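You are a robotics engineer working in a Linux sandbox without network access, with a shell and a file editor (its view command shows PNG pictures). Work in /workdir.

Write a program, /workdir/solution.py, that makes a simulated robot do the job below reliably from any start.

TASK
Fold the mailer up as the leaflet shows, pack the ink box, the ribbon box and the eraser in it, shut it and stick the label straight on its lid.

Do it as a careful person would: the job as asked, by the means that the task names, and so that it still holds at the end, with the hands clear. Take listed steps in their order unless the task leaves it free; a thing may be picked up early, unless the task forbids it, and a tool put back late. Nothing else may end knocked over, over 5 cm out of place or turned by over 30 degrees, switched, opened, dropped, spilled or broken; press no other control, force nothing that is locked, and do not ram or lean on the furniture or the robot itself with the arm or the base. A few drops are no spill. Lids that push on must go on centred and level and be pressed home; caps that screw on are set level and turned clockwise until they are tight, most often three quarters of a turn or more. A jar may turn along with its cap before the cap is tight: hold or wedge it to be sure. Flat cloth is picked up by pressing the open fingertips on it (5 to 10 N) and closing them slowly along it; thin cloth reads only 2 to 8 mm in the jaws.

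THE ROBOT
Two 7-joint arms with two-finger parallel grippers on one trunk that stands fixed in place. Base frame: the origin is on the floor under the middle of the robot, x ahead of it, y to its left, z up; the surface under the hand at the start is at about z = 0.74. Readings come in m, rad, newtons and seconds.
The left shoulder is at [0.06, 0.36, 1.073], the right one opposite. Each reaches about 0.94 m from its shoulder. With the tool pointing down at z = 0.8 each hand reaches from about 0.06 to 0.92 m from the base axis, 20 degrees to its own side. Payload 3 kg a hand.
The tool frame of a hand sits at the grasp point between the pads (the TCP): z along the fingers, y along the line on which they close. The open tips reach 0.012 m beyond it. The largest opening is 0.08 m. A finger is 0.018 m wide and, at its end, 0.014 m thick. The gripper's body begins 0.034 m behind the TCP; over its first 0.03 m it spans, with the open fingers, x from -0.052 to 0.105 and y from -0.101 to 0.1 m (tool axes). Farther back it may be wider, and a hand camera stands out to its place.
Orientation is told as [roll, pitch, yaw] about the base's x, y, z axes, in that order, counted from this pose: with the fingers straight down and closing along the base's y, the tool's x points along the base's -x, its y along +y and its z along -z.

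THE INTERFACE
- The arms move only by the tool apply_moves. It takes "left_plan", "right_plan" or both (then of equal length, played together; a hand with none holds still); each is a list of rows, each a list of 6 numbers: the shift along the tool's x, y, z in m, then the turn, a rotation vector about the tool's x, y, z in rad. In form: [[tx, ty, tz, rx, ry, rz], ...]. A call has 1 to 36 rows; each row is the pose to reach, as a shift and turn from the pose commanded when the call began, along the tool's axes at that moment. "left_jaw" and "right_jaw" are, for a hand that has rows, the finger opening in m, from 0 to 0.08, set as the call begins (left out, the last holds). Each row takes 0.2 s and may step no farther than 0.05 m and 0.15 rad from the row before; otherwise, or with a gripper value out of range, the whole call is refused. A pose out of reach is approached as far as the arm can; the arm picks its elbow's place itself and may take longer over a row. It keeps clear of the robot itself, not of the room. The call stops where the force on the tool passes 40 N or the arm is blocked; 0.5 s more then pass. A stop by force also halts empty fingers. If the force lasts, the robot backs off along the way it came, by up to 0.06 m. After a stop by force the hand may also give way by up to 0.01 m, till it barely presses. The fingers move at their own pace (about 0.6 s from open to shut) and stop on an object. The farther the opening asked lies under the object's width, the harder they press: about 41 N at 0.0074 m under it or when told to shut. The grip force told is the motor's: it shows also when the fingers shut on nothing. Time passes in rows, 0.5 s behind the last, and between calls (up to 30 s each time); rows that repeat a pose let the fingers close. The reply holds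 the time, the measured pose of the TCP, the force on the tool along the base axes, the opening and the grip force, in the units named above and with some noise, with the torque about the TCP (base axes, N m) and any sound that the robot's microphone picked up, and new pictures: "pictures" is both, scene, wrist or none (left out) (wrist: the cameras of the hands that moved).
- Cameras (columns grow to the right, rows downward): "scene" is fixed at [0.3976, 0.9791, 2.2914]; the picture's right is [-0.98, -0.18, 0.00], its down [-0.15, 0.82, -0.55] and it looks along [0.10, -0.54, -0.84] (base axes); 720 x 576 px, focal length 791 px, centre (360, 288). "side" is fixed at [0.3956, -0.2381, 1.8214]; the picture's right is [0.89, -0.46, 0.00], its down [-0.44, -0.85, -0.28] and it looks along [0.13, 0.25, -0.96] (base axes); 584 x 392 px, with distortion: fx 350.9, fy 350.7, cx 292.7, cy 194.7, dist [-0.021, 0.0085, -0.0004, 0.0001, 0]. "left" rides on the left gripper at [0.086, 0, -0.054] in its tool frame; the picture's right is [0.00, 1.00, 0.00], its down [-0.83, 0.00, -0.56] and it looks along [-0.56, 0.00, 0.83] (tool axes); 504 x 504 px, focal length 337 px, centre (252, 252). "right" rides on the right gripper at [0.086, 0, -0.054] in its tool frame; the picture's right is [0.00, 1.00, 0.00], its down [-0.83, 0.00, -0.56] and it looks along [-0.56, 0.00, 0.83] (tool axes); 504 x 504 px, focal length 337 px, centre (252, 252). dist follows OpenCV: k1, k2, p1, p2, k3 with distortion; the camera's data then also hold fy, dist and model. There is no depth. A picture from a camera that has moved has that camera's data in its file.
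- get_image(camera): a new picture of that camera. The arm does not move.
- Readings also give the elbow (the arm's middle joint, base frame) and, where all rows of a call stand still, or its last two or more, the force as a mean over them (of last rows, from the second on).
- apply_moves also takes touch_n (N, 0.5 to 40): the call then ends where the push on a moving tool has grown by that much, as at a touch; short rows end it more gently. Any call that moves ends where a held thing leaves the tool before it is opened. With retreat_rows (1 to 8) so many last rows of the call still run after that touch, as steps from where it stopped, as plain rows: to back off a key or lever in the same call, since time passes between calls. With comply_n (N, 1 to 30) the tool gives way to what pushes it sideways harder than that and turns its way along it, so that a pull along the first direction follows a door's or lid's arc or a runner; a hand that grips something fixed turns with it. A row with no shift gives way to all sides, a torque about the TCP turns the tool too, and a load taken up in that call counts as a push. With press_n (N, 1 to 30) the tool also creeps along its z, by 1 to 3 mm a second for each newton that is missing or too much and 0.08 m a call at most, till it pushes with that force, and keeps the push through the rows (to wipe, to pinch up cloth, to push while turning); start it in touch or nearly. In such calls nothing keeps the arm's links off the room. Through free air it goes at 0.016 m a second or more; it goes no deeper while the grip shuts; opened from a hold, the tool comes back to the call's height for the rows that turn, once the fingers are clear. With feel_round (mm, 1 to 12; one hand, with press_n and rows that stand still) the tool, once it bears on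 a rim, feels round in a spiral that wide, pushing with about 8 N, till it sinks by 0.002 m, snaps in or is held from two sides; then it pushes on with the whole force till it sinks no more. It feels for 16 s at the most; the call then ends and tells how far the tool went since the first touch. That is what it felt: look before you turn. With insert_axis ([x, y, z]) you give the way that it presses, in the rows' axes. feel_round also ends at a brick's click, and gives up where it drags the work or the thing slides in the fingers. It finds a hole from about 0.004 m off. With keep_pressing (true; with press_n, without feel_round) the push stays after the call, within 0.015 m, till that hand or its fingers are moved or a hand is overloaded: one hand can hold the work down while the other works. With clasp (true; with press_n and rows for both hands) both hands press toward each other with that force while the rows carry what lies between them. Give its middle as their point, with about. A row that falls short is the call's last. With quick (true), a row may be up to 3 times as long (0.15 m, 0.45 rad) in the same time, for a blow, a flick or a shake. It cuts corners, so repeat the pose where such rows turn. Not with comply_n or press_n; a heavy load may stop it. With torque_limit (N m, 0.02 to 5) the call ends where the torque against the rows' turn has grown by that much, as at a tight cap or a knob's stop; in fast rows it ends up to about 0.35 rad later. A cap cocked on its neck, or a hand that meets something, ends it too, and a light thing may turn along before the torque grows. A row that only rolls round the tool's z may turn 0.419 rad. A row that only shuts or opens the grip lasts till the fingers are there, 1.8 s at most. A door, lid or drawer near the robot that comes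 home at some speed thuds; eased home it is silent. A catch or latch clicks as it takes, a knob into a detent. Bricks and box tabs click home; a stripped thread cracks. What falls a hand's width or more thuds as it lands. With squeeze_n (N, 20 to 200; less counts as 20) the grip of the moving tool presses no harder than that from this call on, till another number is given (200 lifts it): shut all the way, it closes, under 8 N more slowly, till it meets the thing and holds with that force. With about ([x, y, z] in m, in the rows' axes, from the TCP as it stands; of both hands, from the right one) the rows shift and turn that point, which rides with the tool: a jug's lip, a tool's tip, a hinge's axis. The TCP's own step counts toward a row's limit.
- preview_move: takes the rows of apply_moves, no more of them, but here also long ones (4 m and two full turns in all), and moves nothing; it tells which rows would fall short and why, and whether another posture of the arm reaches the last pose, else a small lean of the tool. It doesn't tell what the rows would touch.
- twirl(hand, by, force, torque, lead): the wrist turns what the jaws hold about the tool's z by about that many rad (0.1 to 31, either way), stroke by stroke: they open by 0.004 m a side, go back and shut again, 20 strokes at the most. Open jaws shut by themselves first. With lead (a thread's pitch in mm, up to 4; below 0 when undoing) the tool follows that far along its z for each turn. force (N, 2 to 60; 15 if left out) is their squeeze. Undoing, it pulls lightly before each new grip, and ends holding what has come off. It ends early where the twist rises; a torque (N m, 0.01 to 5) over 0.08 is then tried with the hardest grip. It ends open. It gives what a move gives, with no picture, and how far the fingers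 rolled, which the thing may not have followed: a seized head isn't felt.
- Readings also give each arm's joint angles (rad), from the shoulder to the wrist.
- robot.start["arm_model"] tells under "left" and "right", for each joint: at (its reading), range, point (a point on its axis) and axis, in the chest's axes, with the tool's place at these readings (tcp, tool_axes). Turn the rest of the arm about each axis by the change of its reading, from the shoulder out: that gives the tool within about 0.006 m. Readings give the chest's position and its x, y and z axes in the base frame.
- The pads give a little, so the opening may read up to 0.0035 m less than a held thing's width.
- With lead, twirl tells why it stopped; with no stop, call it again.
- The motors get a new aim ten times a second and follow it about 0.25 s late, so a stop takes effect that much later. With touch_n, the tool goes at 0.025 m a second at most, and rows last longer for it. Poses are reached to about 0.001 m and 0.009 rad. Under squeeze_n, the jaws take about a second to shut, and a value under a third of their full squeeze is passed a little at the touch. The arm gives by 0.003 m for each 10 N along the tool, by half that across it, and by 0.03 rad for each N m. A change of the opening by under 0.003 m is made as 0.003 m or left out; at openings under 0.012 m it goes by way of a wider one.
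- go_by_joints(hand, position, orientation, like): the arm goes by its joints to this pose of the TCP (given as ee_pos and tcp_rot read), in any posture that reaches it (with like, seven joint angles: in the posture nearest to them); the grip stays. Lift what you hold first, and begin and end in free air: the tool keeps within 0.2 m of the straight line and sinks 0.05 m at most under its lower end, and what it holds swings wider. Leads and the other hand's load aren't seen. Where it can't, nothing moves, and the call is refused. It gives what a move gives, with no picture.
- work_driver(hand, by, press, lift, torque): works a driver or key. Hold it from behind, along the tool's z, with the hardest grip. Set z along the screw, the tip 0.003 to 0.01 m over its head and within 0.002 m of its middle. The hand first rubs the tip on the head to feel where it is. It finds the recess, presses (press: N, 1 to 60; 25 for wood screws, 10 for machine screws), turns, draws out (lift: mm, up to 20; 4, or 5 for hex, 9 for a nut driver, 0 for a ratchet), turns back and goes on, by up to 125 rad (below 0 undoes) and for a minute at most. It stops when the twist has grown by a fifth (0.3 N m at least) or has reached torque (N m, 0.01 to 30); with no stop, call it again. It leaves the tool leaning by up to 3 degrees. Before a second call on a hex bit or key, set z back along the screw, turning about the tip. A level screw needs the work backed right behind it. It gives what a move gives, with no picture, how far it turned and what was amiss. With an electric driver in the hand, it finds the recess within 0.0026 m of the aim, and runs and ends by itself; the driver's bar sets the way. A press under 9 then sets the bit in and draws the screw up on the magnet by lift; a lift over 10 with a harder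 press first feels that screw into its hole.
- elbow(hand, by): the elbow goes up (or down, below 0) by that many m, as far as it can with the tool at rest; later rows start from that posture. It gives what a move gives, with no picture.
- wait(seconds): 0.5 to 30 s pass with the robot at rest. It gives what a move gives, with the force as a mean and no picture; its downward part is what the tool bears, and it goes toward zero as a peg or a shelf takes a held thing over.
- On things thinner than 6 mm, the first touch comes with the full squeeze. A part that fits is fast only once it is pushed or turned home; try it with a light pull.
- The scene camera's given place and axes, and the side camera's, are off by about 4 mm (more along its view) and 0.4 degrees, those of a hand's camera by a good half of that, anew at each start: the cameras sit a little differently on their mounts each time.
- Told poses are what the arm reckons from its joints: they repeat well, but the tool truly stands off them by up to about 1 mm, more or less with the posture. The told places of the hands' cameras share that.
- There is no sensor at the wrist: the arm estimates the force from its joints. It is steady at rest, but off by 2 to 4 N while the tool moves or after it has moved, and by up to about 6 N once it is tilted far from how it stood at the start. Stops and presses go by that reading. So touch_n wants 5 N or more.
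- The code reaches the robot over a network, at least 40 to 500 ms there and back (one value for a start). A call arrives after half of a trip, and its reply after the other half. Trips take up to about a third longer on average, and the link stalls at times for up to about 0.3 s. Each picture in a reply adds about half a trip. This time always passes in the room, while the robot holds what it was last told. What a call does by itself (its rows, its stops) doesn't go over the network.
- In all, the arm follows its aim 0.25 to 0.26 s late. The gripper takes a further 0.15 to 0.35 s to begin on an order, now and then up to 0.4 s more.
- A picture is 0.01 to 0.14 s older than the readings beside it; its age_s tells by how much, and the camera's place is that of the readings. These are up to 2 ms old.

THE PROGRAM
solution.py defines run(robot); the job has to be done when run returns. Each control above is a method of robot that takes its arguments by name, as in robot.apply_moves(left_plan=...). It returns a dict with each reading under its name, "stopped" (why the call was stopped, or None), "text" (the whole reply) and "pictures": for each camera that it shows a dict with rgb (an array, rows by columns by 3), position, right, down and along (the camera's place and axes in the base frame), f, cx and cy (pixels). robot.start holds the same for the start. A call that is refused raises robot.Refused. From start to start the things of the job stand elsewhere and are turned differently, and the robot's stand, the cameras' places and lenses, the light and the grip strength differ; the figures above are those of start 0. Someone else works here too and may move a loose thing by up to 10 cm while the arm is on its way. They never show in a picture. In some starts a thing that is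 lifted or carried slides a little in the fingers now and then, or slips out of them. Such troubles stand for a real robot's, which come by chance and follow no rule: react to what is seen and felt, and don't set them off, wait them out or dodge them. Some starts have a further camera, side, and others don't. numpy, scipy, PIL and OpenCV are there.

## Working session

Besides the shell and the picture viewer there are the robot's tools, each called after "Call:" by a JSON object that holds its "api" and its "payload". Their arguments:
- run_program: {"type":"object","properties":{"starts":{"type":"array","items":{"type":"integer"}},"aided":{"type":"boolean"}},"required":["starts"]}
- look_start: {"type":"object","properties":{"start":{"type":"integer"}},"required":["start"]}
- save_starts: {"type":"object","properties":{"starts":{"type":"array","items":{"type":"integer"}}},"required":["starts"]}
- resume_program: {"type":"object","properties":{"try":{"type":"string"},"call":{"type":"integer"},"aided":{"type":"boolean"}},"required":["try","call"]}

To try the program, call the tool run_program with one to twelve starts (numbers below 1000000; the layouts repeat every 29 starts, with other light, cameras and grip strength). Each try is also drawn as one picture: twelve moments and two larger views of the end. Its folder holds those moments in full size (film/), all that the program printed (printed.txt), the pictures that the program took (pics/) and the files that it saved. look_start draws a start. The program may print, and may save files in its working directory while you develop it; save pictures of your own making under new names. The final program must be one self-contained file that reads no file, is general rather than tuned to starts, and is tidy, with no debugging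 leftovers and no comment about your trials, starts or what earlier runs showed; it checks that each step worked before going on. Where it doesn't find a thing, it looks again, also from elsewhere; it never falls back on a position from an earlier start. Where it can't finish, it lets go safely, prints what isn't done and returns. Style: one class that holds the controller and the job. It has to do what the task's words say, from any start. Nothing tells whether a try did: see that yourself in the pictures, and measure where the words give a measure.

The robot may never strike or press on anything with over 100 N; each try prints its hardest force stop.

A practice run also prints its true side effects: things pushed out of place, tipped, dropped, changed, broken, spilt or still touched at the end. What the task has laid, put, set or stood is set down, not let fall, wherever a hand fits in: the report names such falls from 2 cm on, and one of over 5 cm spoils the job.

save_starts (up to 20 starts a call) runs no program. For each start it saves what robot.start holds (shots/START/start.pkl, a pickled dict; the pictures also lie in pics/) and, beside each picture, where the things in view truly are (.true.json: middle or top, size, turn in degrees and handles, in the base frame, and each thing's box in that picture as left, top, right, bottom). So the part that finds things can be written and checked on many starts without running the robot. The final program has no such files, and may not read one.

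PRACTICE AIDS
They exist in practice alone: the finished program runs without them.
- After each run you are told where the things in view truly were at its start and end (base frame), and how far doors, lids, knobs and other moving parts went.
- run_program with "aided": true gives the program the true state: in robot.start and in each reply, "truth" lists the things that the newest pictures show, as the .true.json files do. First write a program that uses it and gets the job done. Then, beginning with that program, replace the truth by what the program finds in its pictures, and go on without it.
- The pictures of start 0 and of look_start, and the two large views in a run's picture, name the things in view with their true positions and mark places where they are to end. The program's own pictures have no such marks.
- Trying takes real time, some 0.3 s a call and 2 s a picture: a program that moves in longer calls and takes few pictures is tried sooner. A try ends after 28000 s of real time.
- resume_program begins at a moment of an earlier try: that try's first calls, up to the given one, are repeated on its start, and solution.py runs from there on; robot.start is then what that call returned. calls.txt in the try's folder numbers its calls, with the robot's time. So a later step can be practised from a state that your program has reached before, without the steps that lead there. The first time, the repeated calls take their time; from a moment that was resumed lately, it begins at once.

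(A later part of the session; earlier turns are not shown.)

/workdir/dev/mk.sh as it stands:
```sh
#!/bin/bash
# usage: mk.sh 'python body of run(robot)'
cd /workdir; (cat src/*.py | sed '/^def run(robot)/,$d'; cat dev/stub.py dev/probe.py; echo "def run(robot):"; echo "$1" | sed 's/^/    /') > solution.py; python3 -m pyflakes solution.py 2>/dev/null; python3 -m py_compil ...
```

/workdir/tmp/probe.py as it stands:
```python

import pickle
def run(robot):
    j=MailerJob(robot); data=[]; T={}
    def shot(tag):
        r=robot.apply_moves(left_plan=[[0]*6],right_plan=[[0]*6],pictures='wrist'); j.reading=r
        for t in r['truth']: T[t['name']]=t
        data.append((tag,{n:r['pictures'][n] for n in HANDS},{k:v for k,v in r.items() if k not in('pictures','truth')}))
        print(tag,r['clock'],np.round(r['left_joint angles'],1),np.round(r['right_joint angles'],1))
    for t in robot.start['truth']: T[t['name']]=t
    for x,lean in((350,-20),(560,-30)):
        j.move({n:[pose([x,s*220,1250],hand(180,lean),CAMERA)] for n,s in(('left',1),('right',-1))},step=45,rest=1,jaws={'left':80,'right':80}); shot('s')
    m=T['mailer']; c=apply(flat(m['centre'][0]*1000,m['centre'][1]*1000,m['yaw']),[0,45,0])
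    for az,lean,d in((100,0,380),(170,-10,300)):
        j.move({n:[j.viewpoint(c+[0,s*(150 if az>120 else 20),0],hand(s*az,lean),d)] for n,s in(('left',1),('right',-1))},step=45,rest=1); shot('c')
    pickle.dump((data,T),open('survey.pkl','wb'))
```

```bash
cd /workdir; cat src/b_motion.py; cat dev/stub.py; cat dev/probe.py
```

```text
    # ---------------------------------------------------------------- moving

    def measured(self, name):
        turn = Rotation.from_euler('xyz', self.reading[name + '_tcp_rot']).as_matrix() @ hand(180)
        return pose(1000 * np.array(self.reading[name + '_ee_pos']), turn, (0, 0, -TIP))

    def rows(self, name, poses):
        """The poses as rows of apply_moves."""
        shift = pose([0, 0, -TIP])
        start = np.linalg.inv(self.aim[name] @ shift)
        steps = [start @ target @ shift for target in poses]
        return [[*(step[:3, 3] / 1000).tolist(), *Rotation.from_matrix(step[:3, :3]).as_rotvec().tolist()]
                for step in steps]

    def subdivide(self, paths, step, turn):
        """Paths of equal length whose rows are at most `step` mm and `turn` degrees apart."""
        legs = max(len(path) for path in paths.values())
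        paths = {name: [self.aim[name], *path, *[path[-1]] * (legs - len(path))] for name, path in paths.items()}
        result = {name: [] for name in paths}
        for leg in range(legs):
            ends = {name: (path[leg], path[leg + 1]) for name, path in paths.items()}
            turns = {name: Rotation.from_matrix(a[:3, :3].T @ b[:3, :3]) for name, (a, b) in ends.items()}
            count = max(max(np.linalg.norm(b[:3, 3] - a[:3, 3]) / step, np.degrees(turns[name].magnitude()) / turn)
                        for name, (a, b) in ends.items())
            count = int(np.ceil(count - 1e-6))
            for name, (a, b) in ends.items():
                for part in np.arange(1, count + 1) / count:
                    result[name].append(pose(a[:3, 3] + part * (b[:3, 3] - a[:3, 3]),
                                             a[:3, :3] @ (turns[name] ** part).as_matrix()))
        return result

    def move(self, paths, step=30, turn=7, rest=1, jaw=None, patient=True, **options):
        """Takes the hands through their poses. Returns whether a touch that was asked for ended it.
        Card that slips under a finger gives a jolt that stops both arms; after one such stop they go on."""
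        paths = {name: path + [paths[name][-1]] * (rest + (not path))
                 for name, path in self.subdivide(paths, step, turn).items()}
        orders = {}
        for name in paths:
            if jaw not in (None, self.jaw.get(name)):
                self.jaw[name], orders[name + '_jaw'] = jaw, jaw / 1000
        while any(paths.values()):
            plans = {name: self.rows(name, path[:22]) for name, path in paths.items()}
            count = len(next(iter(plans.values())))
            self.reading = self.robot.apply_moves(**{name + '_plan': rows for name, rows in plans.items()},
                                                  **orders, **options)
            stop = self.reading['stopped']
            if not stop and 'out of reach' not in self.reading['text']:
                orders = {}
                self.aim.update({name: path[count - 1] for name, path in paths.items()})
                paths = {name: path[count:] for name, path in paths.items()}
                continue
            before, self.aim = self.aim, {name: self.measured(name) for name in HANDS}
            if orders:
                self.jaw.update(dict.fromkeys(paths))
            if not stop:
                raise RuntimeError('a pose is out of reach')
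            if 'as was asked' in stop:
                return True
            if 'left the tool' not in stop:
                if not patient or max(np.linalg.norm(self.reading[name + '_wrist_force']) for name in HANDS) > 25:
                    raise RuntimeError(stop)
                patient = False
            for name in before.keys() - paths.keys():
                if np.linalg.norm((before[name] - self.aim[name])[:3, 3]) > 2:
                    self.move({name: [before[name]]}, step=3, patient=False)
            row = re.search(r'row (\d+)', stop)
            count = max(int(row.group(1)) - 2, 0) if row else count - 1
            return self.move({name: path[count:] for name, path in paths.items()}, step, turn, 4, jaw, patient,
                             **options)
        return False

    def settle(self, targets, **options):
        """Moves through free air and takes up what the hands stand off their aim."""
        self.move({name: [target] for name, target in targets.items()}, step=20, rest=2, **options)
        self.aim.update({name: self.measured(name) for name in targets})

    @staticmethod
    def twist(name, target):
        """The hand's heading, counted outward from straight ahead, in the range that its wrist can turn through."""
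        side = np.cross(target[:3, 1], [0, 0, -1])
        return wrap(-SIGN[name] * np.degrees(np.arctan2(side[1], side[0])) - 125) + 125

    @staticmethod
    def wrist_room(name, target):
        """How much nearer to the shoulder the wrist could come in this pose."""
        offset = apply(target, (0, 0, -WRIST)) - SHOULDER[name]
        along = offset @ target[:3, 2]
        return np.hypot(along, np.sqrt(offset @ offset - along ** 2) - 88) - 211

    def roomy(self, name, target):
        """The pose, shifted ahead as far as it takes to keep the wrist off the shoulder."""
        while self.wrist_room(name, target) < 8:
            target = pose([2, 0, 0]) @ target
        return target

    def glide(self, name, path, step=40, **options):
        """Moves a hand through free air, swerving from the path where that passes too near the shoulder."""
        cramped = [self.aim[name]] * int(self.wrist_room(name, self.aim[name]) < 0)
        way = [self.roomy(name, row) for row in cramped + self.subdivide({name: path}, step, 8)[name]]
        self.move({name: way or [self.aim[name]]}, step=1.2 * step, turn=8.1, **options)

    def travel(self, name, target, height=110, jaw=None):
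        """Goes up, out to its own side, along while it turns the way round that the wrist allows, in and down.
        An arm that has wound itself up on the way is unwound high above the table."""
        start, sign, via = self.aim[name], SIGN[name], []
        twists = self.twist(name, start), self.twist(name, target)
        if np.linalg.norm((target - start)[:2, 3]) > 25 or np.ptp(twists) > 20:
            first, last = (at_least(end, height) for end in (start, target))
            out, back = (pose([0, -sign * max(sign * (end - self.aim[PARTNER[name]])[1, 3] + 280, 0), 0]) @ end
                         for end in (first, last))
            halfway = [pose((out + back)[:3, 3] / 2, hand(-sign * np.mean(twists)))] * int(np.ptp(twists) > 140)
            aloft = pose([530, -sign * max(380, -sign * back[1, 3]), TABLE + 340], back[:3, :3])
            upright = back[2, 2] < -cos(32)
            try:
                self.glide(name, [first, out, *halfway, back], rest=0, jaw=jaw)
                wound = upright and (np.abs(self.reading[name + '_joint angles'])[[2, 4]] > (1.3, 2)).any()
                if wound:
                    self.glide(name, [at_least(back, 340), aloft], rest=0)
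            except RuntimeError as trouble:
                lowest = 60 if 'at its end' in self.reading['text'] else 115
                wound = 'out of reach' in str(trouble) and self.aim[name][2, 3] > TABLE + lowest
                if not wound:
                    raise
            if wound:
                self.straighten(name, aloft)
                self.glide(name, [at_least(back, 340), back], rest=0)
            elif upright:
                self.straighten(name)
            via = [last]
        self.glide(name, [*via, target], step=30, rest=2, jaw=jaw)
        self.aim[name] = self.measured(name)

    def in_turn(self, middle):
        """The hands in the order in which they can part: first the one that is farthest across the `middle` (y)."""
        return sorted(HANDS, key=lambda name: SIGN[name] * (middle - self.aim[name][1, 3]))

    def withdraw(self, name):
        side = -SIGN[name]
        self.travel(name, pose([480, side * (380 + max(side * self.base[1, 3], 0)), 1040], hand(180)), height=200)

    def straighten(self, name, goal=None):
        """Brings the elbow up and a little outward, away from the other arm. The hand stays or ends at `goal`."""
        target, joints = self.aim[name] if goal is None else goal, np.array(self.reading[name + '_joint angles'])
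        x, y = (apply(target, (0, 0, -WRIST)) - SHOULDER[name])[:2]
        bearing = SIGN[name] * np.arctan2(y, x)
        like = np.array([bearing - 0.2, joints[1], 0.2, joints[3], 0, max(joints[5], 0.5),
                         np.radians(self.twist(name, target) - 180) + bearing])
        if goal is None and abs(joints[2] - like[2]) < 0.25:
            return
        angles = Rotation.from_matrix(target[:3, :3] @ hand(180).T).as_euler('xyz')
        try:
            self.reading = self.robot.go_by_joints(hand=name, position=(apply(target, (0, 0, -TIP)) / 1000).tolist(),
                                                   orientation=angles.tolist(), like=like.tolist())
        except self.robot.Refused:
            return
        self.aim[name] = self.measured(name)

    def recover(self, trouble):
        """After a step has failed: sets down what is carried, lets go and lifts both hands, last the one that holds
        the work down."""
        print('trouble:', trouble)
        self.aim = {name: self.measured(name) for name in HANDS}
        for name in sorted(HANDS, key=lambda name: self.reading[name + '_wrist_force'][2]):
            try:
                if self.reading[name + '_opening'] > 0.02 and self.jaw.get(name) == 0:
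                    self.move({name: [raised(self.aim[name], TABLE + 5 - self.aim[name][2, 3])]}, step=5, touch_n=6)
                if self.aim[name][2, 3] < TABLE + 150:
                    self.let_go(name, 20)
            except RuntimeError as further:
                print('trouble:', further)

    def viewpoint(self, target, turn, distance):
        """The pose from which the hand's camera looks at `target`."""
        return pose(target, turn, CAMERA + distance * CAMERA_AXIS)



# ======================= dev stub
import os, pickle, time, sys, traceback
SH={'mailer front wall':'front','mailer back wall':'back','mailer lid':'lid','mailer tuck flap':'tuck'}
for s_ in HANDS:
    for a_,b_ in(('front ear','front ear'),('back ear','back ear'),('outer wall','outer'),('wall top','ridge'),('inner wall','inner'),('lid wing','wing')): SH[f'mailer {s_} {a_}']=f'{s_} {b_}'
def ab(n): return n if ' ' not in n else n[0].upper()+''.join(w[0] for w in n.split()[1:])
class Spy:
    def __init__(s,r):
        s.r=r; s.start=r.start; s.Refused=r.Refused; s.n=0; s.T={}; s.now={}; s.job=None; s.f=open('log.txt','w'); s.up(r.start)
    def up(s,r):
        if 'truth' in r:
            s.now={t['name']:t for t in r['truth']}; s.moved=''
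            for n in('mailer','label feeder',*ITEMS):
                if n in s.now and n in s.T:
                    d=1e3*(np.array(s.now[n]['centre'])-s.T[n]['centre'])
                    if np.linalg.norm(d)>(3 if n=='label feeder' else 14): s.moved+=f" MOVED {n} {d.round()} {wrap(s.now[n]['yaw']-s.T[n]['yaw']):.0f}"
            s.T.update(s.now)
    def line(s,r,names=HANDS):
        j=s.job; o=''
        if 'left_ee_pos' not in r: return o
        B=np.eye(4) if j.base is None else np.linalg.inv(j.base)
        for h in names:
            R=Rotation.from_euler('xyz',r[h+'_tcp_rot']).as_matrix()@hand(180); p=apply(B,1e3*np.array(r[h+'_ee_pos'])+R[:,2]*TIP); F=B[:3,:3]@r.get(h+'_mean force',r[h+'_wrist_force'])
            o+=f" {h[0].upper()}({p[0]:.1f},{p[1]:.1f},{p[2]:.1f}) F({F[0]:.0f},{F[1]:.0f},{F[2]:.0f}) o{r[h+'_opening']*1e3:.1f}{'g%.0f'%r[h+'_grasp_force'] if s.both else ''} q{r[h+'_joint angles'][2]:.1f},{r[h+'_joint angles'][4]:.1f},{r[h+'_joint angles'][5]:.1f}"
        m=s.now.get('mailer')
        if m and j.base is not None:
            p=apply(B,1e3*np.array(m['centre'])); o+=f" M({p[0]:.0f},{p[1]:.0f},{p[2]:.0f} y{wrap(m['yaw']-heading(j.base)):.0f} t{m['tilt']})"
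        t=s.now.get('label')
        if t and s.lab and j.label is not None:
            F=np.linalg.inv(j.label) if np.linalg.norm(1e3*np.array(t['centre'])-j.label[:3,3])<100 else B; p=apply(F,1e3*np.array(t['centre'])); o+=f" LAB({p[0]:.0f},{p[1]:.0f},{p[2]:.0f} y{wrap(t['yaw']+heading(F)):.0f} t{t['tilt']})"
        o+=' '+' '.join(f"{ab(SH[n])}={t['now']:.0f}" for n,t in sorted(s.now.items(),key=lambda x:SH.get(x[0],'')) if n in SH and abs(t['now'])>.7)
        o+=getattr(s,'moved','')
        if r.get('stopped'): o+=' STOP '+r['stopped'][:110]
        for l in r['text'].split('\n'):
            if any(w in l for w in('heard','short','leant','out of reach')): o+=' | '+l[:160]
        return o
    check=told=lab=both=False
    def margin(s,a):
        hs=[h for h in HANDS if h+'_plan' in a]; j=s.job
        if len(hs)!=1: return ''
        h=hs[0]; rows=np.array(a[h+'_plan']); A=j.aim[h]; d=apply(j.aim[PARTNER[h]],(0,0,-100))-apply(A,rows[-1,:3]*1000+(0,0,-100)); d[2]=0
        if np.linalg.norm(d)>420 or abs(rows[:,:3]).max()<.008: return ''
        d=A[:3,:3].T@d/np.linalg.norm(d); o=''
        for m in(24,12):
            t=s.r.preview_move(**{h+'_plan':(rows+[*d*m/1000,0,0,0]).tolist()})['text']; s.n+=1
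            if 'short by' not in t: break
            o=f' MARGIN<{m} '+re.search(r'row \d+: [^;]*',t).group(0)[:50]+f'/{len(rows)}'
        return o
    def __getattr__(s,k):
        fn=getattr(s.r,k)
        def call(**a):
            mg=s.margin(a) if k=='apply_moves' and s.check else ''
            r=fn(**a); s.n+=1; s.up(r); names=[h for h in HANDS if h+'_plan' in a or a.get('hand')==h]
            if k=='go_by_joints' and not s.told: s.told=True; s.f.write(r['text'][:300].replace('\n',' / ')+' ... '+r['text'][-200:].replace('\n',' / ')+'\n')
            fr=[f.name for f in traceback.extract_stack() if f.filename==__file__ or f.filename.endswith('solution.py')]
            fr=[f for f in fr if f not in('run','call','move','go','wrapped','<module>','ensure','<lambda>','work')]
            if s.both: names=HANDS
            s.f.write(f"[{s.n}] {r.get('clock',0):.0f}s {'.'.join(fr[-2:])}{s.line(r,names)}{mg}\n"); s.f.flush(); return r
        return call
def dev(robot,stages,resume=None,check=False):
    spy=Spy(robot); spy.check=check; j=MailerJob(spy); spy.job=j
    if resume:
        import glob
        S=pickle.load(open(glob.glob('/workdir/runs/%s/state_%d.pkl'%resume)[0],'rb')); j.__dict__.update({k:v for k,v in S.items() if v is not None}); spy.n=resume[1]
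    mf=open('marks.txt','w')
    sv=j.overview
    def overview(*a):
        V=sv(*a); pickle.dump(([{k:v for k,v in w.items() if k in('hand','told','f','cx','cy')} for w in V],spy.T),open('views_%d.pkl'%spy.n,'wb')); return V
    dv=j.develop
    def develop(name,pic):
        pickle.dump((name,pic,{k:v for k,v in j.reading.items() if k!='pictures'},{k:v for k,v in j.__dict__.items() if k in('base','angle','mount','grey','brown','items')},spy.now),open('look_%03d_%s.pkl'%(spy.n,name),'wb')); return dv(name,pic)
    j.develop=develop
    def mark(tag):
        pickle.dump({k:v for k,v in j.__dict__.items() if k not in('robot','reading') and not callable(v)},open('state_%d.pkl'%spy.n,'wb'))
        print(f'[{spy.n}] {j.reading["clock"]:.0f}s',tag,spy.line(j.reading,()),flush=True,file=mf)
    fl=j.find_label
    def find_label(): spy.lab=True; fl()
    j.find_label=find_label
    en=j.ensure
    def ensure(*a,**k): en(*a,**k); mark('ok')
    j.ensure=ensure
    j.mark=mark; j.spy=lambda: spy
    for st in stages:
        try: (st(j) if callable(st) else eval('j.'+st))
        except RuntimeError as e: print('FAILED',st,e); mark('fail'); break
        mark(st if isinstance(st,str) else st.__name__)
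ALL=['prepare()','raise_walls()','turn_ears_in()','roll_sides()','pack_items()','shut_lid()','stick_label()']
def dropper(j):
    where={'ink box':-58,'ribbon box':48,'eraser':38}; c=j.carry; done=set(); pk=j.pack; cur=[None]
    def pack(i): cur[0]=i; pk(i)
    def carry(name,way):
        i=cur[0]
        if i in done: return c(name,way)
        done.add(i); p=way[2].copy(); p[0,3]=where[i]; c(name,[*way[:2],p]); j.go(name,p,jaw=ITEMS[i][1]+8,rest=4); j.go(name,p,jaw=0,rest=4); j.go(name,*way[2:])
    j.pack=pack; j.carry=carry
def crease(j): j.ensure(j.crease_front, lambda: j.inspect({'front': 86}, ['back','lid','tuck','left front ear','right front ear']) < 7)

def reachtest(j):
    j.withdraw('left'); j.withdraw('right')
    for (x,y) in ((239,-312),(230,-360),(220,-420)):
      b=np.degrees(np.arctan2(y+360,x-60)); o=''
      for lean in (25,30,35):
        for az in (0,-45,-90,-135,180,135):
            turn=rot('z',b)@rot('y',lean)@hand(az); top=pose([x-11*cos(b),y-11*sin(b),TABLE+21],turn); w=np.array([cos(b),sin(b),0])
            tw=(j.twist('right',j.aim['right'])+j.twist('right',top))/2
            path=[pose([480,-380,1000],hand(-tw)),pose(150*w+(0,0,150))@top,pose(40*w+(0,0,40))@top,top,pose(100*w)@top]
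            t=j.robot.preview_move(right_plan=j.rows('right',path))['text']; m=re.search(r'row \d+: [^;]*',t)
            print(x,y,lean,az,'tw%.0f'%j.twist('right',top),m.group(0)[:90] if 'short by' in t else 'ok')
    for (x,y) in ((239,-312),(230,-360)):
        for az in (71,161,251):
            top=pose([x,y,TABLE+6],hand(az)); path=[pose([450,0,950],hand(az)),raised(top,85),top]
            t=j.robot.preview_move(left_plan=j.rows('left',path))['text']; m=re.search(r'row \d+: [^;]*',t)
            print('left',x,y,az,m.group(0)[:90] if 'short by' in t else 'ok')
def escapes(j):
    j.aim={n:j.measured(n) for n in HANDS}; A=j.aim['left']; print(j.reading['left_joint angles'], j.wrist_room('left',A), A[:3,3])
    def t(tag,*P):
        x=j.robot.preview_move(left_plan=j.rows('left',list(P)))['text']; m=re.search(r'row \d+: [^)]*',x)
        print(tag,m.group(0)[:120] if 'short by' in x else 'ok')
    for i in range(3):
        for s in (-40,-15,-4,4,15,40): t(f'shift {i} {s}',pose(s*np.eye(3)[i])@A)
    for a in 'xyz':
        for s in (-20,-8,-3,3,8,20): t(f'rot {a} {s}',pose(A[:3,3],rot(a,s)@A[:3,:3]))
    for by in (0.03,-0.03):
        try:
            r=j.robot.elbow(hand='left',by=by); print(by,r['left_joint angles'],r['text'][-200:].replace('\n',' / '))
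        except j.robot.Refused as e: print(e)
def slip(j,az,lean,slant,pts,jaw=24):
    j.spy().lab=True; j.aim={n:j.measured(n) for n in HANDS}
    turn,rise=rot('x',slant)@hand(az,lean),4*abs(sin(lean))-FEEDER
    P=[j.label@pose([0,y,z+rise],turn) for y,z in ((-20,125),(pts[0][0],85),*pts)]
    j.move({'right':[pose(AIR,P[0][:3,:3]),P[0]]},turn=5,jaw=jaw); j.settle({'right':P[1]})
    for p in P[2:]: j.move({'right':[p]},step=2,rest=2)
    j.move({'right':[P[-1]]},jaw=0,rest=5)
def trials(j,az,lean,variants,n=8):
    sp=j.spy(); sp.lab=True; j.aim={n:j.measured(n) for n in HANDS}; rng=np.random.default_rng(1)
    lab=lambda: apply(np.linalg.inv(j.label),1e3*np.array(sp.now['label']['centre']))
    first=True
    for tag,slant,jaw,step,pts in variants:
        turn,rise=rot('x',slant)@hand(az,lean),4*abs(sin(lean))-FEEDER
        at=lambda y,z,x=0: j.label@pose([x,y,z+rise],turn)
        if first: j.move({'right':[pose(AIR,at(0,0)[:3,:3]),at(-20,125)]},turn=5,jaw=jaw); first=False
        o=''
        for k in range(n):
            j.settle({'right':at(-38,85)},jaw=jaw); y0=lab()[1]
            if y0>7: break
            dy,dz,dx=rng.uniform(-1.5,1.5),rng.uniform(-1,1),rng.uniform(-2,2)
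            P=[at(y+y0+dy,z+dz,dx) for y,z in pts]
            j.move({'right':P[:1]},step=5,rest=0); j.move({'right':P[1:]},step=step,rest=2); up=lab()
            j.move({'right':[at(-42,70),at(-42,85)]},step=6,rest=2)
            o+=f' {up[2]:.0f}/{lab()[1]-y0:.1f}'
        print(tag,o,flush=True)
VA=('A',28,24,5,[(-38,65),(-38,60),(-27,60),(-24,64),(-23,69)])
VB=('B',28,24,2,[(-38,65),(-38,60),(-27,60),(-24,64),(-23,69)])
VC=('C',28,24,3,[(-38,62),(-36,58),(-31,58),(-27,62),(-24,66),(-23,69)])
VE=('E',35,24,3,[(-38,62),(-36,58),(-31,58),(-27,62),(-24,66),(-23,69)])
```

```bash
cd /workdir; sed -n 1,169p src/a_head.py
```

```text
"""Folds the mailer, packs it, shuts it and labels it.

Lengths are in mm and angles in degrees. A hand's pose is a 4x4 matrix with the tool's axes
and its origin between the fingertips. The mailer's frame has its origin under the middle of
the base panel, y toward the lid and z up.
"""
import re

import cv2
import numpy as np
from scipy.optimize import least_squares
from scipy.spatial.transform import Rotation

TABLE = 740.0
TIP = 12.0
PIXEL = 0.5
HANDS = ('left', 'right')
SIGN = {'left': -1, 'right': 1}
PARTNER = {'left': 'right', 'right': 'left'}
SHOULDER = {name: np.array([60, -360 * sign, 1073]) for name, sign in SIGN.items()}
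WRIST = 219
DOWN = np.diag([1.0, -1.0, -1.0])
CAMERA = np.array([86.0, 0.0, -54.0 - TIP])
CAMERA_AXIS = np.array([-0.56, 0.0, 0.83])

CARD = 3.0
# name: parent, direction away from the hinge, the hinge's place in that direction, outline when flat
MIDDLE_PANELS = {
    'base': (None, None, None, [(93.3, -51.5), (93.3, 51.5)]),
    'front': ('base', (0, -1), 51.5, [(90, -107.5), (90, -51.5)]),
    'back': ('base', (0, 1), 51.5, [(90, 51.5), (90, 108.3)]),
    'lid': ('back', (0, 1), 108.3, [(82, 108.3), (82, 208)]),
    'tuck': ('lid', (0, 1), 208, [(76.5, 208), (76.5, 236), (74.5, 244.5), (70, 250.5), (62, 255.5), (54, 257)]),
}
EAR = [(90, 54), (132.5, 54), (136, 58), (136, 89), (113, 103.5), (90, 105)]
SIDE_PANELS = {
    'front ear': ('front', 90, [(x, -y) for x, y in EAR]),
    'back ear': ('back', 90, EAR),
    'wing': ('lid', 82, [(82, 110), (90, 111.5), (99, 116), (108, 123.5), (120, 138), (128.5, 152), (128.5, 183),
                         (82, 199)]),
    'outer': ('base', 93.3, [(93.3, -52.5), (150.4, -52.5), (150.4, 52.5), (93.3, 52.5)]),
    'ridge': ('outer', 150.4, [(150.4, -48.5), (157.1, -48.5), (157.1, 48.5), (150.4, 48.5)]),
    'inner': ('ridge', 157.1, [(157.1, -48.3), (210, -45.7), (210, 45.7), (157.1, 48.3)]),
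}
PANELS = {name: (parent, out, hinge, np.array(half + [(-x, y) for x, y in half[::-1]]))
          for name, (parent, out, hinge, half) in MIDDLE_PANELS.items()}
PANELS.update({f'{side} {name}': (parent if parent in MIDDLE_PANELS else f'{side} {parent}', (sign, 0), hinge,
                                  np.array(outline) * [sign, 1])
               for side, sign in SIGN.items() for name, (parent, hinge, outline) in SIDE_PANELS.items()})
HINGES = list(PANELS)[1:]
ITEMS = {'ink box': (72, 44, 18), 'ribbon box': (76, 40, 17), 'eraser': (66, 30, 17)}
# item: its place (x, y) in the tray, and the roll and height of the fingertips that lay it there
SLOTS = {'ink box': (-40, 4, 12, 15), 'ribbon box': (42, 4, -12, 15), 'eraser': (2, 8, 0, 21)}
# The bearings and distances by which an item that lies awkwardly may be shifted.
SHIFTS = range(0, 360, 30), (50, 80, 110, 140)
FEEDER = 59
# The bright and dark patches of the feeder, seen from above: weight, span across the label, span along it.
FEEDER_SHADES = [(1, (-26, 26), (-36, 36)), (0.4, (-28, 28), (54, 76)), (-0.4, (-30, 30), (-56, -47)),
                 (-0.5, (36, 43), (-5, 45)), (-0.5, (-43, -36), (-5, 45))]
AIR = (560, -300, TABLE + 230)

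CELL = 5
GRID = np.array([[(x, y, TABLE) for y in range(-700, 750, CELL)] for x in range(100, 1050, CELL)])
# What the hands sweep while they fold, in the mailer's frame: near the table, and lower than an item.
WORK_ZONE = [(90, -135), (305, -50), (305, 20), (250, 200), (125, 305), (25, 315)]
LOW_ZONE = [(90, -140), (280, -50), (280, 20), (150, 200), (40, 290)]
BEHIND_LID = [(170, 100), (170, 400)]
HAND_OUTLINE = np.array([(x, y, -44) for x in (-26, 0, 26) for y in np.linspace(-102, 102, 9)]
                        + [(x, y, -55) for x in (-53, 65, 106) for y in (-19, 19)])


def cos(degrees):
    return np.cos(np.radians(degrees))


def sin(degrees):
    return np.sin(np.radians(degrees))


def spin(vector):
    """The turn given by a rotation vector in rad."""
    return cv2.Rodrigues(np.asarray(vector, float))[0]


def rot(axis, degrees):
    """The turn about the axis 'x', 'y' or 'z'."""
    return spin(np.radians(degrees) * np.eye(3)['xyz'.index(axis)])


def pose(point, turn=np.eye(3), at=(0, 0, 0)):
    """The pose with this turn whose own point `at` lies at `point`."""
    matrix = np.eye(4)
    matrix[:3, :3] = turn
    matrix[:3, 3] = np.asarray(point, float) - turn @ np.asarray(at, float)
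    return matrix


def hand(azimuth, lean=0, roll=0):
    """Fingers down, camera toward `azimuth`; the body leans that way and rolls to its left."""
    return rot('z', azimuth) @ rot('y', lean) @ rot('x', -roll) @ DOWN


def flat(x, y, yaw):
    """A frame on the table."""
    return pose([x, y, TABLE], rot('z', yaw))


def polar(radius, degrees, across=0):
    """The point at `radius` along a ray and `across` behind it (clockwise)."""
    return np.array([radius * cos(degrees) + across * sin(degrees), radius * sin(degrees) - across * cos(degrees)])


def raised(target, height):
    return pose([0, 0, height]) @ target


def at_least(target, height):
    """The pose, raised to this height over the table if it is lower."""
    return raised(target, max(TABLE + height - target[2, 3], 0))


def heading(matrix):
    return np.degrees(np.arctan2(matrix[1, 0], matrix[0, 0]))


def corners(*spans):
    return np.stack(np.meshgrid(*spans), -1).reshape(-1, len(spans))


def apply(matrix, points):
    return np.asarray(points, float) @ matrix[:3, :3].T + matrix[:3, 3]


def climb(score, place, steps):
    """The frame in the plane of `place` with the best score nearby, by ever smaller shifts and turns."""
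    for step in steps:
        moves = [pose([x, y, 0], rot('z', yaw)) for x, y, yaw in step * np.r_[np.eye(3), -np.eye(3)]]
        for _ in range(15):
            best = max([place] + [place @ move for move in moves], key=score)
            if best is place:
                break
            place = best
    return place


def wrap(degrees, period=360):
    return (degrees + period / 2) % period - period / 2


class MailerJob:
    """The controller of both arms and the job that they do."""

    def __init__(self, robot):
        self.robot = robot
        self.reading = robot.start
        self.aim = {name: self.measured(name) for name in HANDS}
        self.jaw = {}
        self.mount = {name: np.eye(4) for name in HANDS}
        self.grey = {}
        self.brown = {name: np.array([0.23, -0.015]) for name in HANDS}
        self.base = None
        self.main, self.other = 'right', 'left'
        self.items = {}
        self.label = self.grip = self.edge = self.room = self.footing = None
        self.label_grips = [(0, 0), (0, -25), (180, 0), (180, -35), (180, -50), (0, -45)]
        self.angle = dict.fromkeys(HINGES, 0.0)
        self.creased = set()
        self.ajar = False
```

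```bash
cd /workdir; ls runs | tail -30; grep -n "grip\|pinched\|peeled" runs/128_start121/marks.txt | cut -c1-200; grep -n "grip\|pinched\|peeled" runs/133_start312/marks.txt | cut -c1-200; cat runs/13[456]_*/printed.txt | head -40
```

```text
128_start171
128_start179
128_start208
129_start135
129_start138
129_start139
129_start140
129_start152
129_start167
129_start169
129_start176
129_start178
130_start176
131_start176
132_start176
133_start291
133_start292
133_start293
133_start294
133_start295
133_start296
133_start312
133_start314
133_start316
133_start317
133_start321
133_start324
134_start312
135_start312
136_start121
30:[485] 982s grip 0 0 4  M(1,-0,1 y0 t0) LAB(1,-2,0 y-0 t0) Lbe=89 Lfe=89 Li=91 Lo=90 Lr=88 Lw=103
31:[489] 993s pinched  M(1,-0,1 y0 t0) LAB(1,7,0 y-0 t0) back=91 lid=92 Rbe=89 Rfe=89 Ri=92 Ro=90 Rr=87 Rw=91
32:[491] 998s peeled  M(1,-0,1 y0 t0) LAB(1,7,0 y-0 t0) back=91 Lr=88 Rbe=89 Rfe=89 Ri=92 Ro=90 Rr=87 Rw=91
35:[517] 1047s grip 180 -35 4  M(1,-0,1 y0 t0) LAB(0,-2,0 y-0 t0) Lbe=89 Lfe=89 Li=91 Lo=90 Lr=88 Lw=103
36:[521] 1058s pinched  M(1,-0,1 y0 t0) LAB(0,9,12 y-0 t0) back=91 lid=92 Rbe=89 Rfe=89 Ri=92 Ro=90 Rr=87 Rw=91
37:[523] 1064s peeled  M(1,-0,1 y0 t0) LAB(349,154,174 y12 t65) back=91 Lr=88 Rbe=89 Rfe=89 Ri=92 Ro=90 Rr=87 Rw=91
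30:[508] 1112s grip 180 -50 4  M(-1,-1,1 y-0 t0) LAB(-0,-1,0 y0 t0) Lo=90 Lr=87 Rbe=89 Rfe=89 Ri=93 Ro=90 Rr=86 Rw=93
31:[512] 1125s pinched  M(-1,-1,1 y-0 t0) LAB(-0,9,0 y0 t0) Lbe=89 Lo=90 Lr=87 Rbe=89 Rfe=89 Ri=93 Ro=90 Rr=86 Rw=93
32:[514] 1131s peeled  M(-1,-1,1 y-0 t0) LAB(-0,9,0 y0 t0) Lbe=89 Lfe=89 Li=92 Lo=90 Lr=87 Lw=103 Rfe=89 Ro=90 Rr=86
34:[532] 1170s grip 0 0 4  M(-1,-1,1 y-0 t0) LAB(-1,-1,0 y-1 t0) Lo=90 Lr=87 Rbe=89 Rfe=89 Ri=93 Ro=90 Rr=86 Rw=93
36:[546] 1201s grip 0 -25 4  M(-1,-1,1 y-0 t0) LAB(-1,-1,0 y-0 t0) Lo=90 Lr=87 Rbe=89 Rfe=89 Ri=93 Ro=90 Rr=86 Rw=93
37:[551] 1214s pinched  M(-1,-1,1 y-0 t0) LAB(1,3,12 y-0 t0) Lbe=89 Lo=90 Lr=87 Rbe=89 Rfe=89 Ri=93 Ro=90 Rr=86 Rw=93
38:[553] 1221s peeled  M(-1,-1,1 y-0 t0) LAB(451,-96,177 y-1 t65) Lbe=89 Lfe=89 Li=92 Lo=90 Lr=87 Lw=103 Rfe=89 Ro=90 Rr=86
E  6/0.0 7/0.0 7/0.0 6/0.0 6/0.0 6/0.0 6/0.0 6/0.0 7/0.0 6/0.0 6/0.0 7/0.0
C  6/0.0 6/0.0 7/0.0 7/0.0 6/0.0 7/0.0 6/0.0 8/0.0 6/0.0 8/0.0 7/0.0 7/0.0
B  4/7.0 7/0.0 8/0.0 7/0.0 7/0.0 6/0.0 8/0.0 7/0.0 7/0.0 8/0.0 9/0.0 8/0.0
A  8/0.0 7/0.0 4/6.0
C  5/0.0 7/0.0 7/0.3 6/0.0 6/0.0 0/5.4 5/2.2 6/0.0 8/0.0 6/0.0 7/0.0 7/0.0 6/0.0 7/0.0
C  7/0.0 7/0.0 7/0.0 8/0.0 6/0.0 8/0.0 6/0.0 8/0.0 7/0.0 5/4.1
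F 
C 
A 
A 
```

```bash
cd /workdir; cat >> dev/probe.py <<'E'
V1=('V1',28,24,3,[(-38,62),(-35,56),(-28,56),(-27,60),(-26.5,64),(-25,67),(-23,69)])
V2=('V2',35,24,3,[(-38,62),(-35,56),(-27,56),(-26.3,60),(-26,64),(-25,67),(-23,69)])
E
dev/mk.sh 'if robot.start["clock"]<1050: dev(robot,[lambda j: trials(j,0,0,[V1,V2],30)],resume=("128_start121",485))
else: dev(robot,[lambda j: trials(j,180,-50,[V1,V2],30)],resume=("133_start312",508))'; tail -3 solution.py; head -3 runs/136_start121/calls.txt | cut -c1-200; ls runs/136_start121 | head
```

```text
def run(robot):
    if robot.start["clock"]<1050: dev(robot,[lambda j: trials(j,0,0,[V1,V2],30)],resume=("128_start121",485))
    else: dev(robot,[lambda j: trials(j,180,-50,[V1,V2],30)],resume=("133_start312",508))
1 1.6 s apply_moves
2 2.8 s go_by_joints
3 4.0 s apply_moves
calls.txt
film
film.png
log.txt
marks.txt
printed.txt
solution.py
state_587.pkl
```

Call:
{"api": "resume_program", "payload": {"try": "128_start121", "call": 485, "aided": true}}

```text
start 121: the program ran to its end; ended at 1247 s after 123 calls; force stops 0; side effects: none; picture: runs/137_start121/film.png
truly, at the start (base frame, m): mailer middle [0.343, 0.099, 0.741], turned -89.0 degrees; ink box middle [0.6, 0.305, 0.749], turned 147.0 degrees; mailer inside top [0.347, 0.099, 0.743], turned -89.0 degrees; ribbon box middle [0.447, 0.388, 0.748], turned -24.0 degrees; eraser middle [0.38, -0.286, 0.748], turned -8.0 degrees; label middle [0.559, -0.169, 0.799], turned -73.0 degrees; label feeder middle [0.595, -0.158, 0.775], turned -73.0 degrees; mailer right lid wing middle [0.503, -0.001, 0.741], turned to 0.0 degrees (shut 90.0, open 0.0); mailer right inner wall middle [0.345, -0.085, 0.741], turned to -0.0 degrees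 (shut 90.0, open 0.0); mailer right back ear middle [0.423, -0.012, 0.741], turned to 0.0 degrees (shut 90.0, open 0.0); mailer right wall top middle [0.345, -0.054, 0.741], turned to -0.0 degrees (shut 90.0, open 0.0); mailer left lid wing middle [0.501, 0.204, 0.741], turned to 0.0 degrees (shut 90.0, open 0.0); mailer right outer wall middle [0.344, -0.023, 0.741], turned to -0.0 degrees (shut 90.0, open 0.0); mailer left back ear middle [0.42, 0.213, 0.741], turned to 0.0 degrees (shut 90.0, open 0.0); mailer left inner wall middle [0.341, 0.284, 0.741], turned to -0.0 degrees (shut 90.0, open 0.0); mailer left wall top middle [0.341, 0.253, 0.741], turned to -0.0 degrees (shut 90.0, open 0.0)
truly, at the end (base frame, m): label middle [0.564, -0.167, 0.799], turned -73.0 degrees; label feeder middle [0.595, -0.158, 0.775], turned -73.0 degrees; mailer right wall top middle [0.39, 0.077, 0.799], turned to 87.1 degrees (shut 90.0, open 0.0); mailer right outer wall middle [0.391, 0.074, 0.77], turned to 89.5 degrees (shut 90.0, open 0.0); mailer right inner wall middle [0.39, 0.081, 0.771], turned to 92.1 degrees (shut 90.0, open 0.0); mailer right lid wing middle [0.391, 0.086, 0.775], turned to 91.2 degrees (shut 90.0, open 0.0); leaflet middle [0.782, 0.029, 0.873], turned -88.0 degrees; mailer back wall middle [0.434, 0.171, 0.77], turned to 91.1 degrees (shut 90.0, open 0.0); mailer lid middle [0.383, 0.167, 0.796], turned to 91.5 degrees (shut 90.0, open 0.0); mailer tuck flap middle [0.334, 0.163, 0.769], turned to 88.0 degrees (shut 90.0, open 0.0); mailer front wall middle [0.331, 0.163, 0.77], turned to 89.3 degrees (shut 90.0, open 0.0); mailer left wall top middle [0.376, 0.257, 0.799], turned to 88.4 degrees (shut 90.0, open 0.0); mailer left outer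 wall middle [0.375, 0.261, 0.77], turned to 89.5 degrees (shut 90.0, open 0.0); mailer left inner wall middle [0.376, 0.253, 0.771], turned to 90.8 degrees (shut 90.0, open 0.0); mailer left lid wing middle [0.378, 0.244, 0.776], turned to 103.3 degrees (shut 90.0, open 0.0)
truly, parts that move: mailer right lid wing turns from 90 (shut) to 0 (open) degrees: 0 at the start, 0 to 91.2 on the way, 91.2 at the end; mailer right inner wall turns from 90 (shut) to 0 (open) degrees: -0 at the start, -0 to 92.1 on the way, 92.1 at the end; mailer right back ear turns from 90 (shut) to 0 (open) degrees: 0 at the start, 0 to 0 on the way, 0 at the end; mailer right wall top turns from 90 (shut) to 0 (open) degrees: -0 at the start, -0 to 87.1 on the way, 87.1 at the end; mailer left lid wing turns from 90 (shut) to 0 (open) degrees: 0 at the start, 0 to 103.3 on the way, 103.3 at the end; mailer right outer wall turns from 90 (shut) to 0 (open) degrees: -0 at the start, -0 to 89.5 on the way, 89.5 at the end; mailer left back ear turns from 90 (shut) to 0 (open) degrees: 0 at the start, 0 to 0 on the way, 0 at the end; mailer left inner wall turns from 90 (shut) to 0 (open) degrees: -0 at the start, -0 to 90.8 on the way, 90.8 at the end
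V1  6/0.0 7/0.0 7/0.0 6/0.0 7/0.0 7/0.0 6/0.0 6/0.0 8/0.0 7/0.0 7/0.0 7/0.0 4/2.2 6/0.0 6/0.0 6/0.0 6/0.0 6/0.0 6/0.0 8/0.0 6/0.0 7/0.0 5/3.2 8/0.0 8/0.0 6/0.0 8/0.0 7/0.0 7/0.0 6/0.0
FAILED <function run.<locals>.<lambda> at 0x7fbb75a89300> a pose is out of reach
```

Call:
{"api": "resume_program", "payload": {"try": "133_start312", "call": 508, "aided": true}}

```text
start 312: the program ran to its end; ended at 1678 s after 241 calls; force stops 0; side effects: none; picture: runs/138_start312/film.png
truly, at the start (base frame, m): mailer middle [0.475, -0.057, 0.741], turned -82.0 degrees; ink box middle [0.33, 0.28, 0.749], turned 89.0 degrees; mailer inside top [0.479, -0.056, 0.743], turned -82.0 degrees; ribbon box middle [0.523, 0.218, 0.748], turned -14.0 degrees; eraser middle [0.287, -0.267, 0.748], turned -151.0 degrees; label middle [0.377, -0.411, 0.799], turned -88.0 degrees; mailer left lid wing middle [0.619, 0.066, 0.741], turned to 0.0 degrees (shut 90.0, open 0.0); mailer right inner wall middle [0.5, -0.24, 0.741], turned to -0.0 degrees (shut 90.0, open 0.0); mailer right wall top middle [0.496, -0.209, 0.741], turned to -0.0 degrees (shut 90.0, open 0.0); mailer right outer wall middle [0.492, -0.178, 0.741], turned to -0.0 degrees (shut 90.0, open 0.0); mailer right front ear middle [0.413, -0.179, 0.741], turned to -0.0 degrees (shut 90.0, open 0.0); mailer left back ear middle [0.538, 0.065, 0.741], turned to 0.0 degrees (shut 90.0, open 0.0); mailer right back ear middle [0.568, -0.158, 0.741], turned to 0.0 degrees (shut 90.0, open 0.0); label feeder middle [0.415, -0.41, 0.775], turned -88.0 degrees; mailer tuck flap middle [0.706, -0.025, 0.741], turned to -0.0 degrees (shut 90.0, open 0.0); mailer lid middle [0.632, -0.036, 0.741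], turned to -0.0 degrees (shut 90.0, open 0.0)
truly, at the end (base frame, m): label middle [0.383, -0.411, 0.799], turned -89.0 degrees; label feeder middle [0.415, -0.41, 0.775], turned -88.0 degrees; mailer left wall top middle [0.446, 0.134, 0.799], turned to 87.0 degrees (shut 90.0, open 0.0); mailer right wall top middle [0.456, -0.046, 0.799], turned to 86.1 degrees (shut 90.0, open 0.0); mailer right outer wall middle [0.456, -0.05, 0.77], turned to 89.5 degrees (shut 90.0, open 0.0); mailer left outer wall middle [0.446, 0.137, 0.77], turned to 89.5 degrees (shut 90.0, open 0.0); mailer right inner wall middle [0.456, -0.043, 0.771], turned to 93.1 degrees (shut 90.0, open 0.0); mailer left inner wall middle [0.446, 0.13, 0.771], turned to 92.2 degrees (shut 90.0, open 0.0); mailer right lid wing middle [0.457, -0.037, 0.776], turned to 93.0 degrees (shut 90.0, open 0.0)
truly, parts that move: mailer left lid wing turns from 90 (shut) to 0 (open) degrees: 0 at the start, 0 to 0 on the way, 0 at the end; mailer right inner wall turns from 90 (shut) to 0 (open) degrees: -0 at the start, -0 to 93.1 on the way, 93.1 at the end; mailer right wall top turns from 90 (shut) to 0 (open) degrees: -0 at the start, -0 to 86.1 on the way, 86.1 at the end; mailer right outer wall turns from 90 (shut) to 0 (open) degrees: -0 at the start, -0 to 89.5 on the way, 89.5 at the end; mailer right front ear turns from 90 (shut) to 0 (open) degrees: -0 at the start, -0 to -0 on the way, -0 at the end; mailer left back ear turns from 90 (shut) to 0 (open) degrees: 0 at the start, 0 to 0 on the way, 0 at the end; mailer right back ear turns from 90 (shut) to 0 (open) degrees: 0 at the start, 0 to 0 on the way, 0 at the end; mailer tuck flap turns from 90 (shut) to 0 (open) degrees: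 -0 at the start, -0 to -0 on the way, -0 at the end
V1  7/0.0 6/3.0 7/0.0 6/0.0 6/0.0 7/0.0 6/0.0 6/0.0 7/0.0 6/0.0 6/0.0 7/0.0 6/0.0 6/0.0 6/0.0 7/0.0 6/0.0 7/0.0 6/0.0 7/3.0 6/0.0 7/0.0 6/0.0 7/0.0 7/0.0 6/0.0 7/0.0 7/0.0 7/0.0 6/0.0
V2  6/0.0 6/0.0 6/0.0 6/0.0 7/0.0 6/0.0 7/0.0 5/0.0 6/0.0 6/0.0 6/0.0 6/0.0 5/0.0 6/0.0 7/0.0 7/0.0 7/0.0 6/0.0 6/0.0 7/0.0 7/0.0 7/0.0 6/0.0 7/0.0 7/0.0 5/0.0 6/0.0 6/0.0 6/0.0 7/0.0
```

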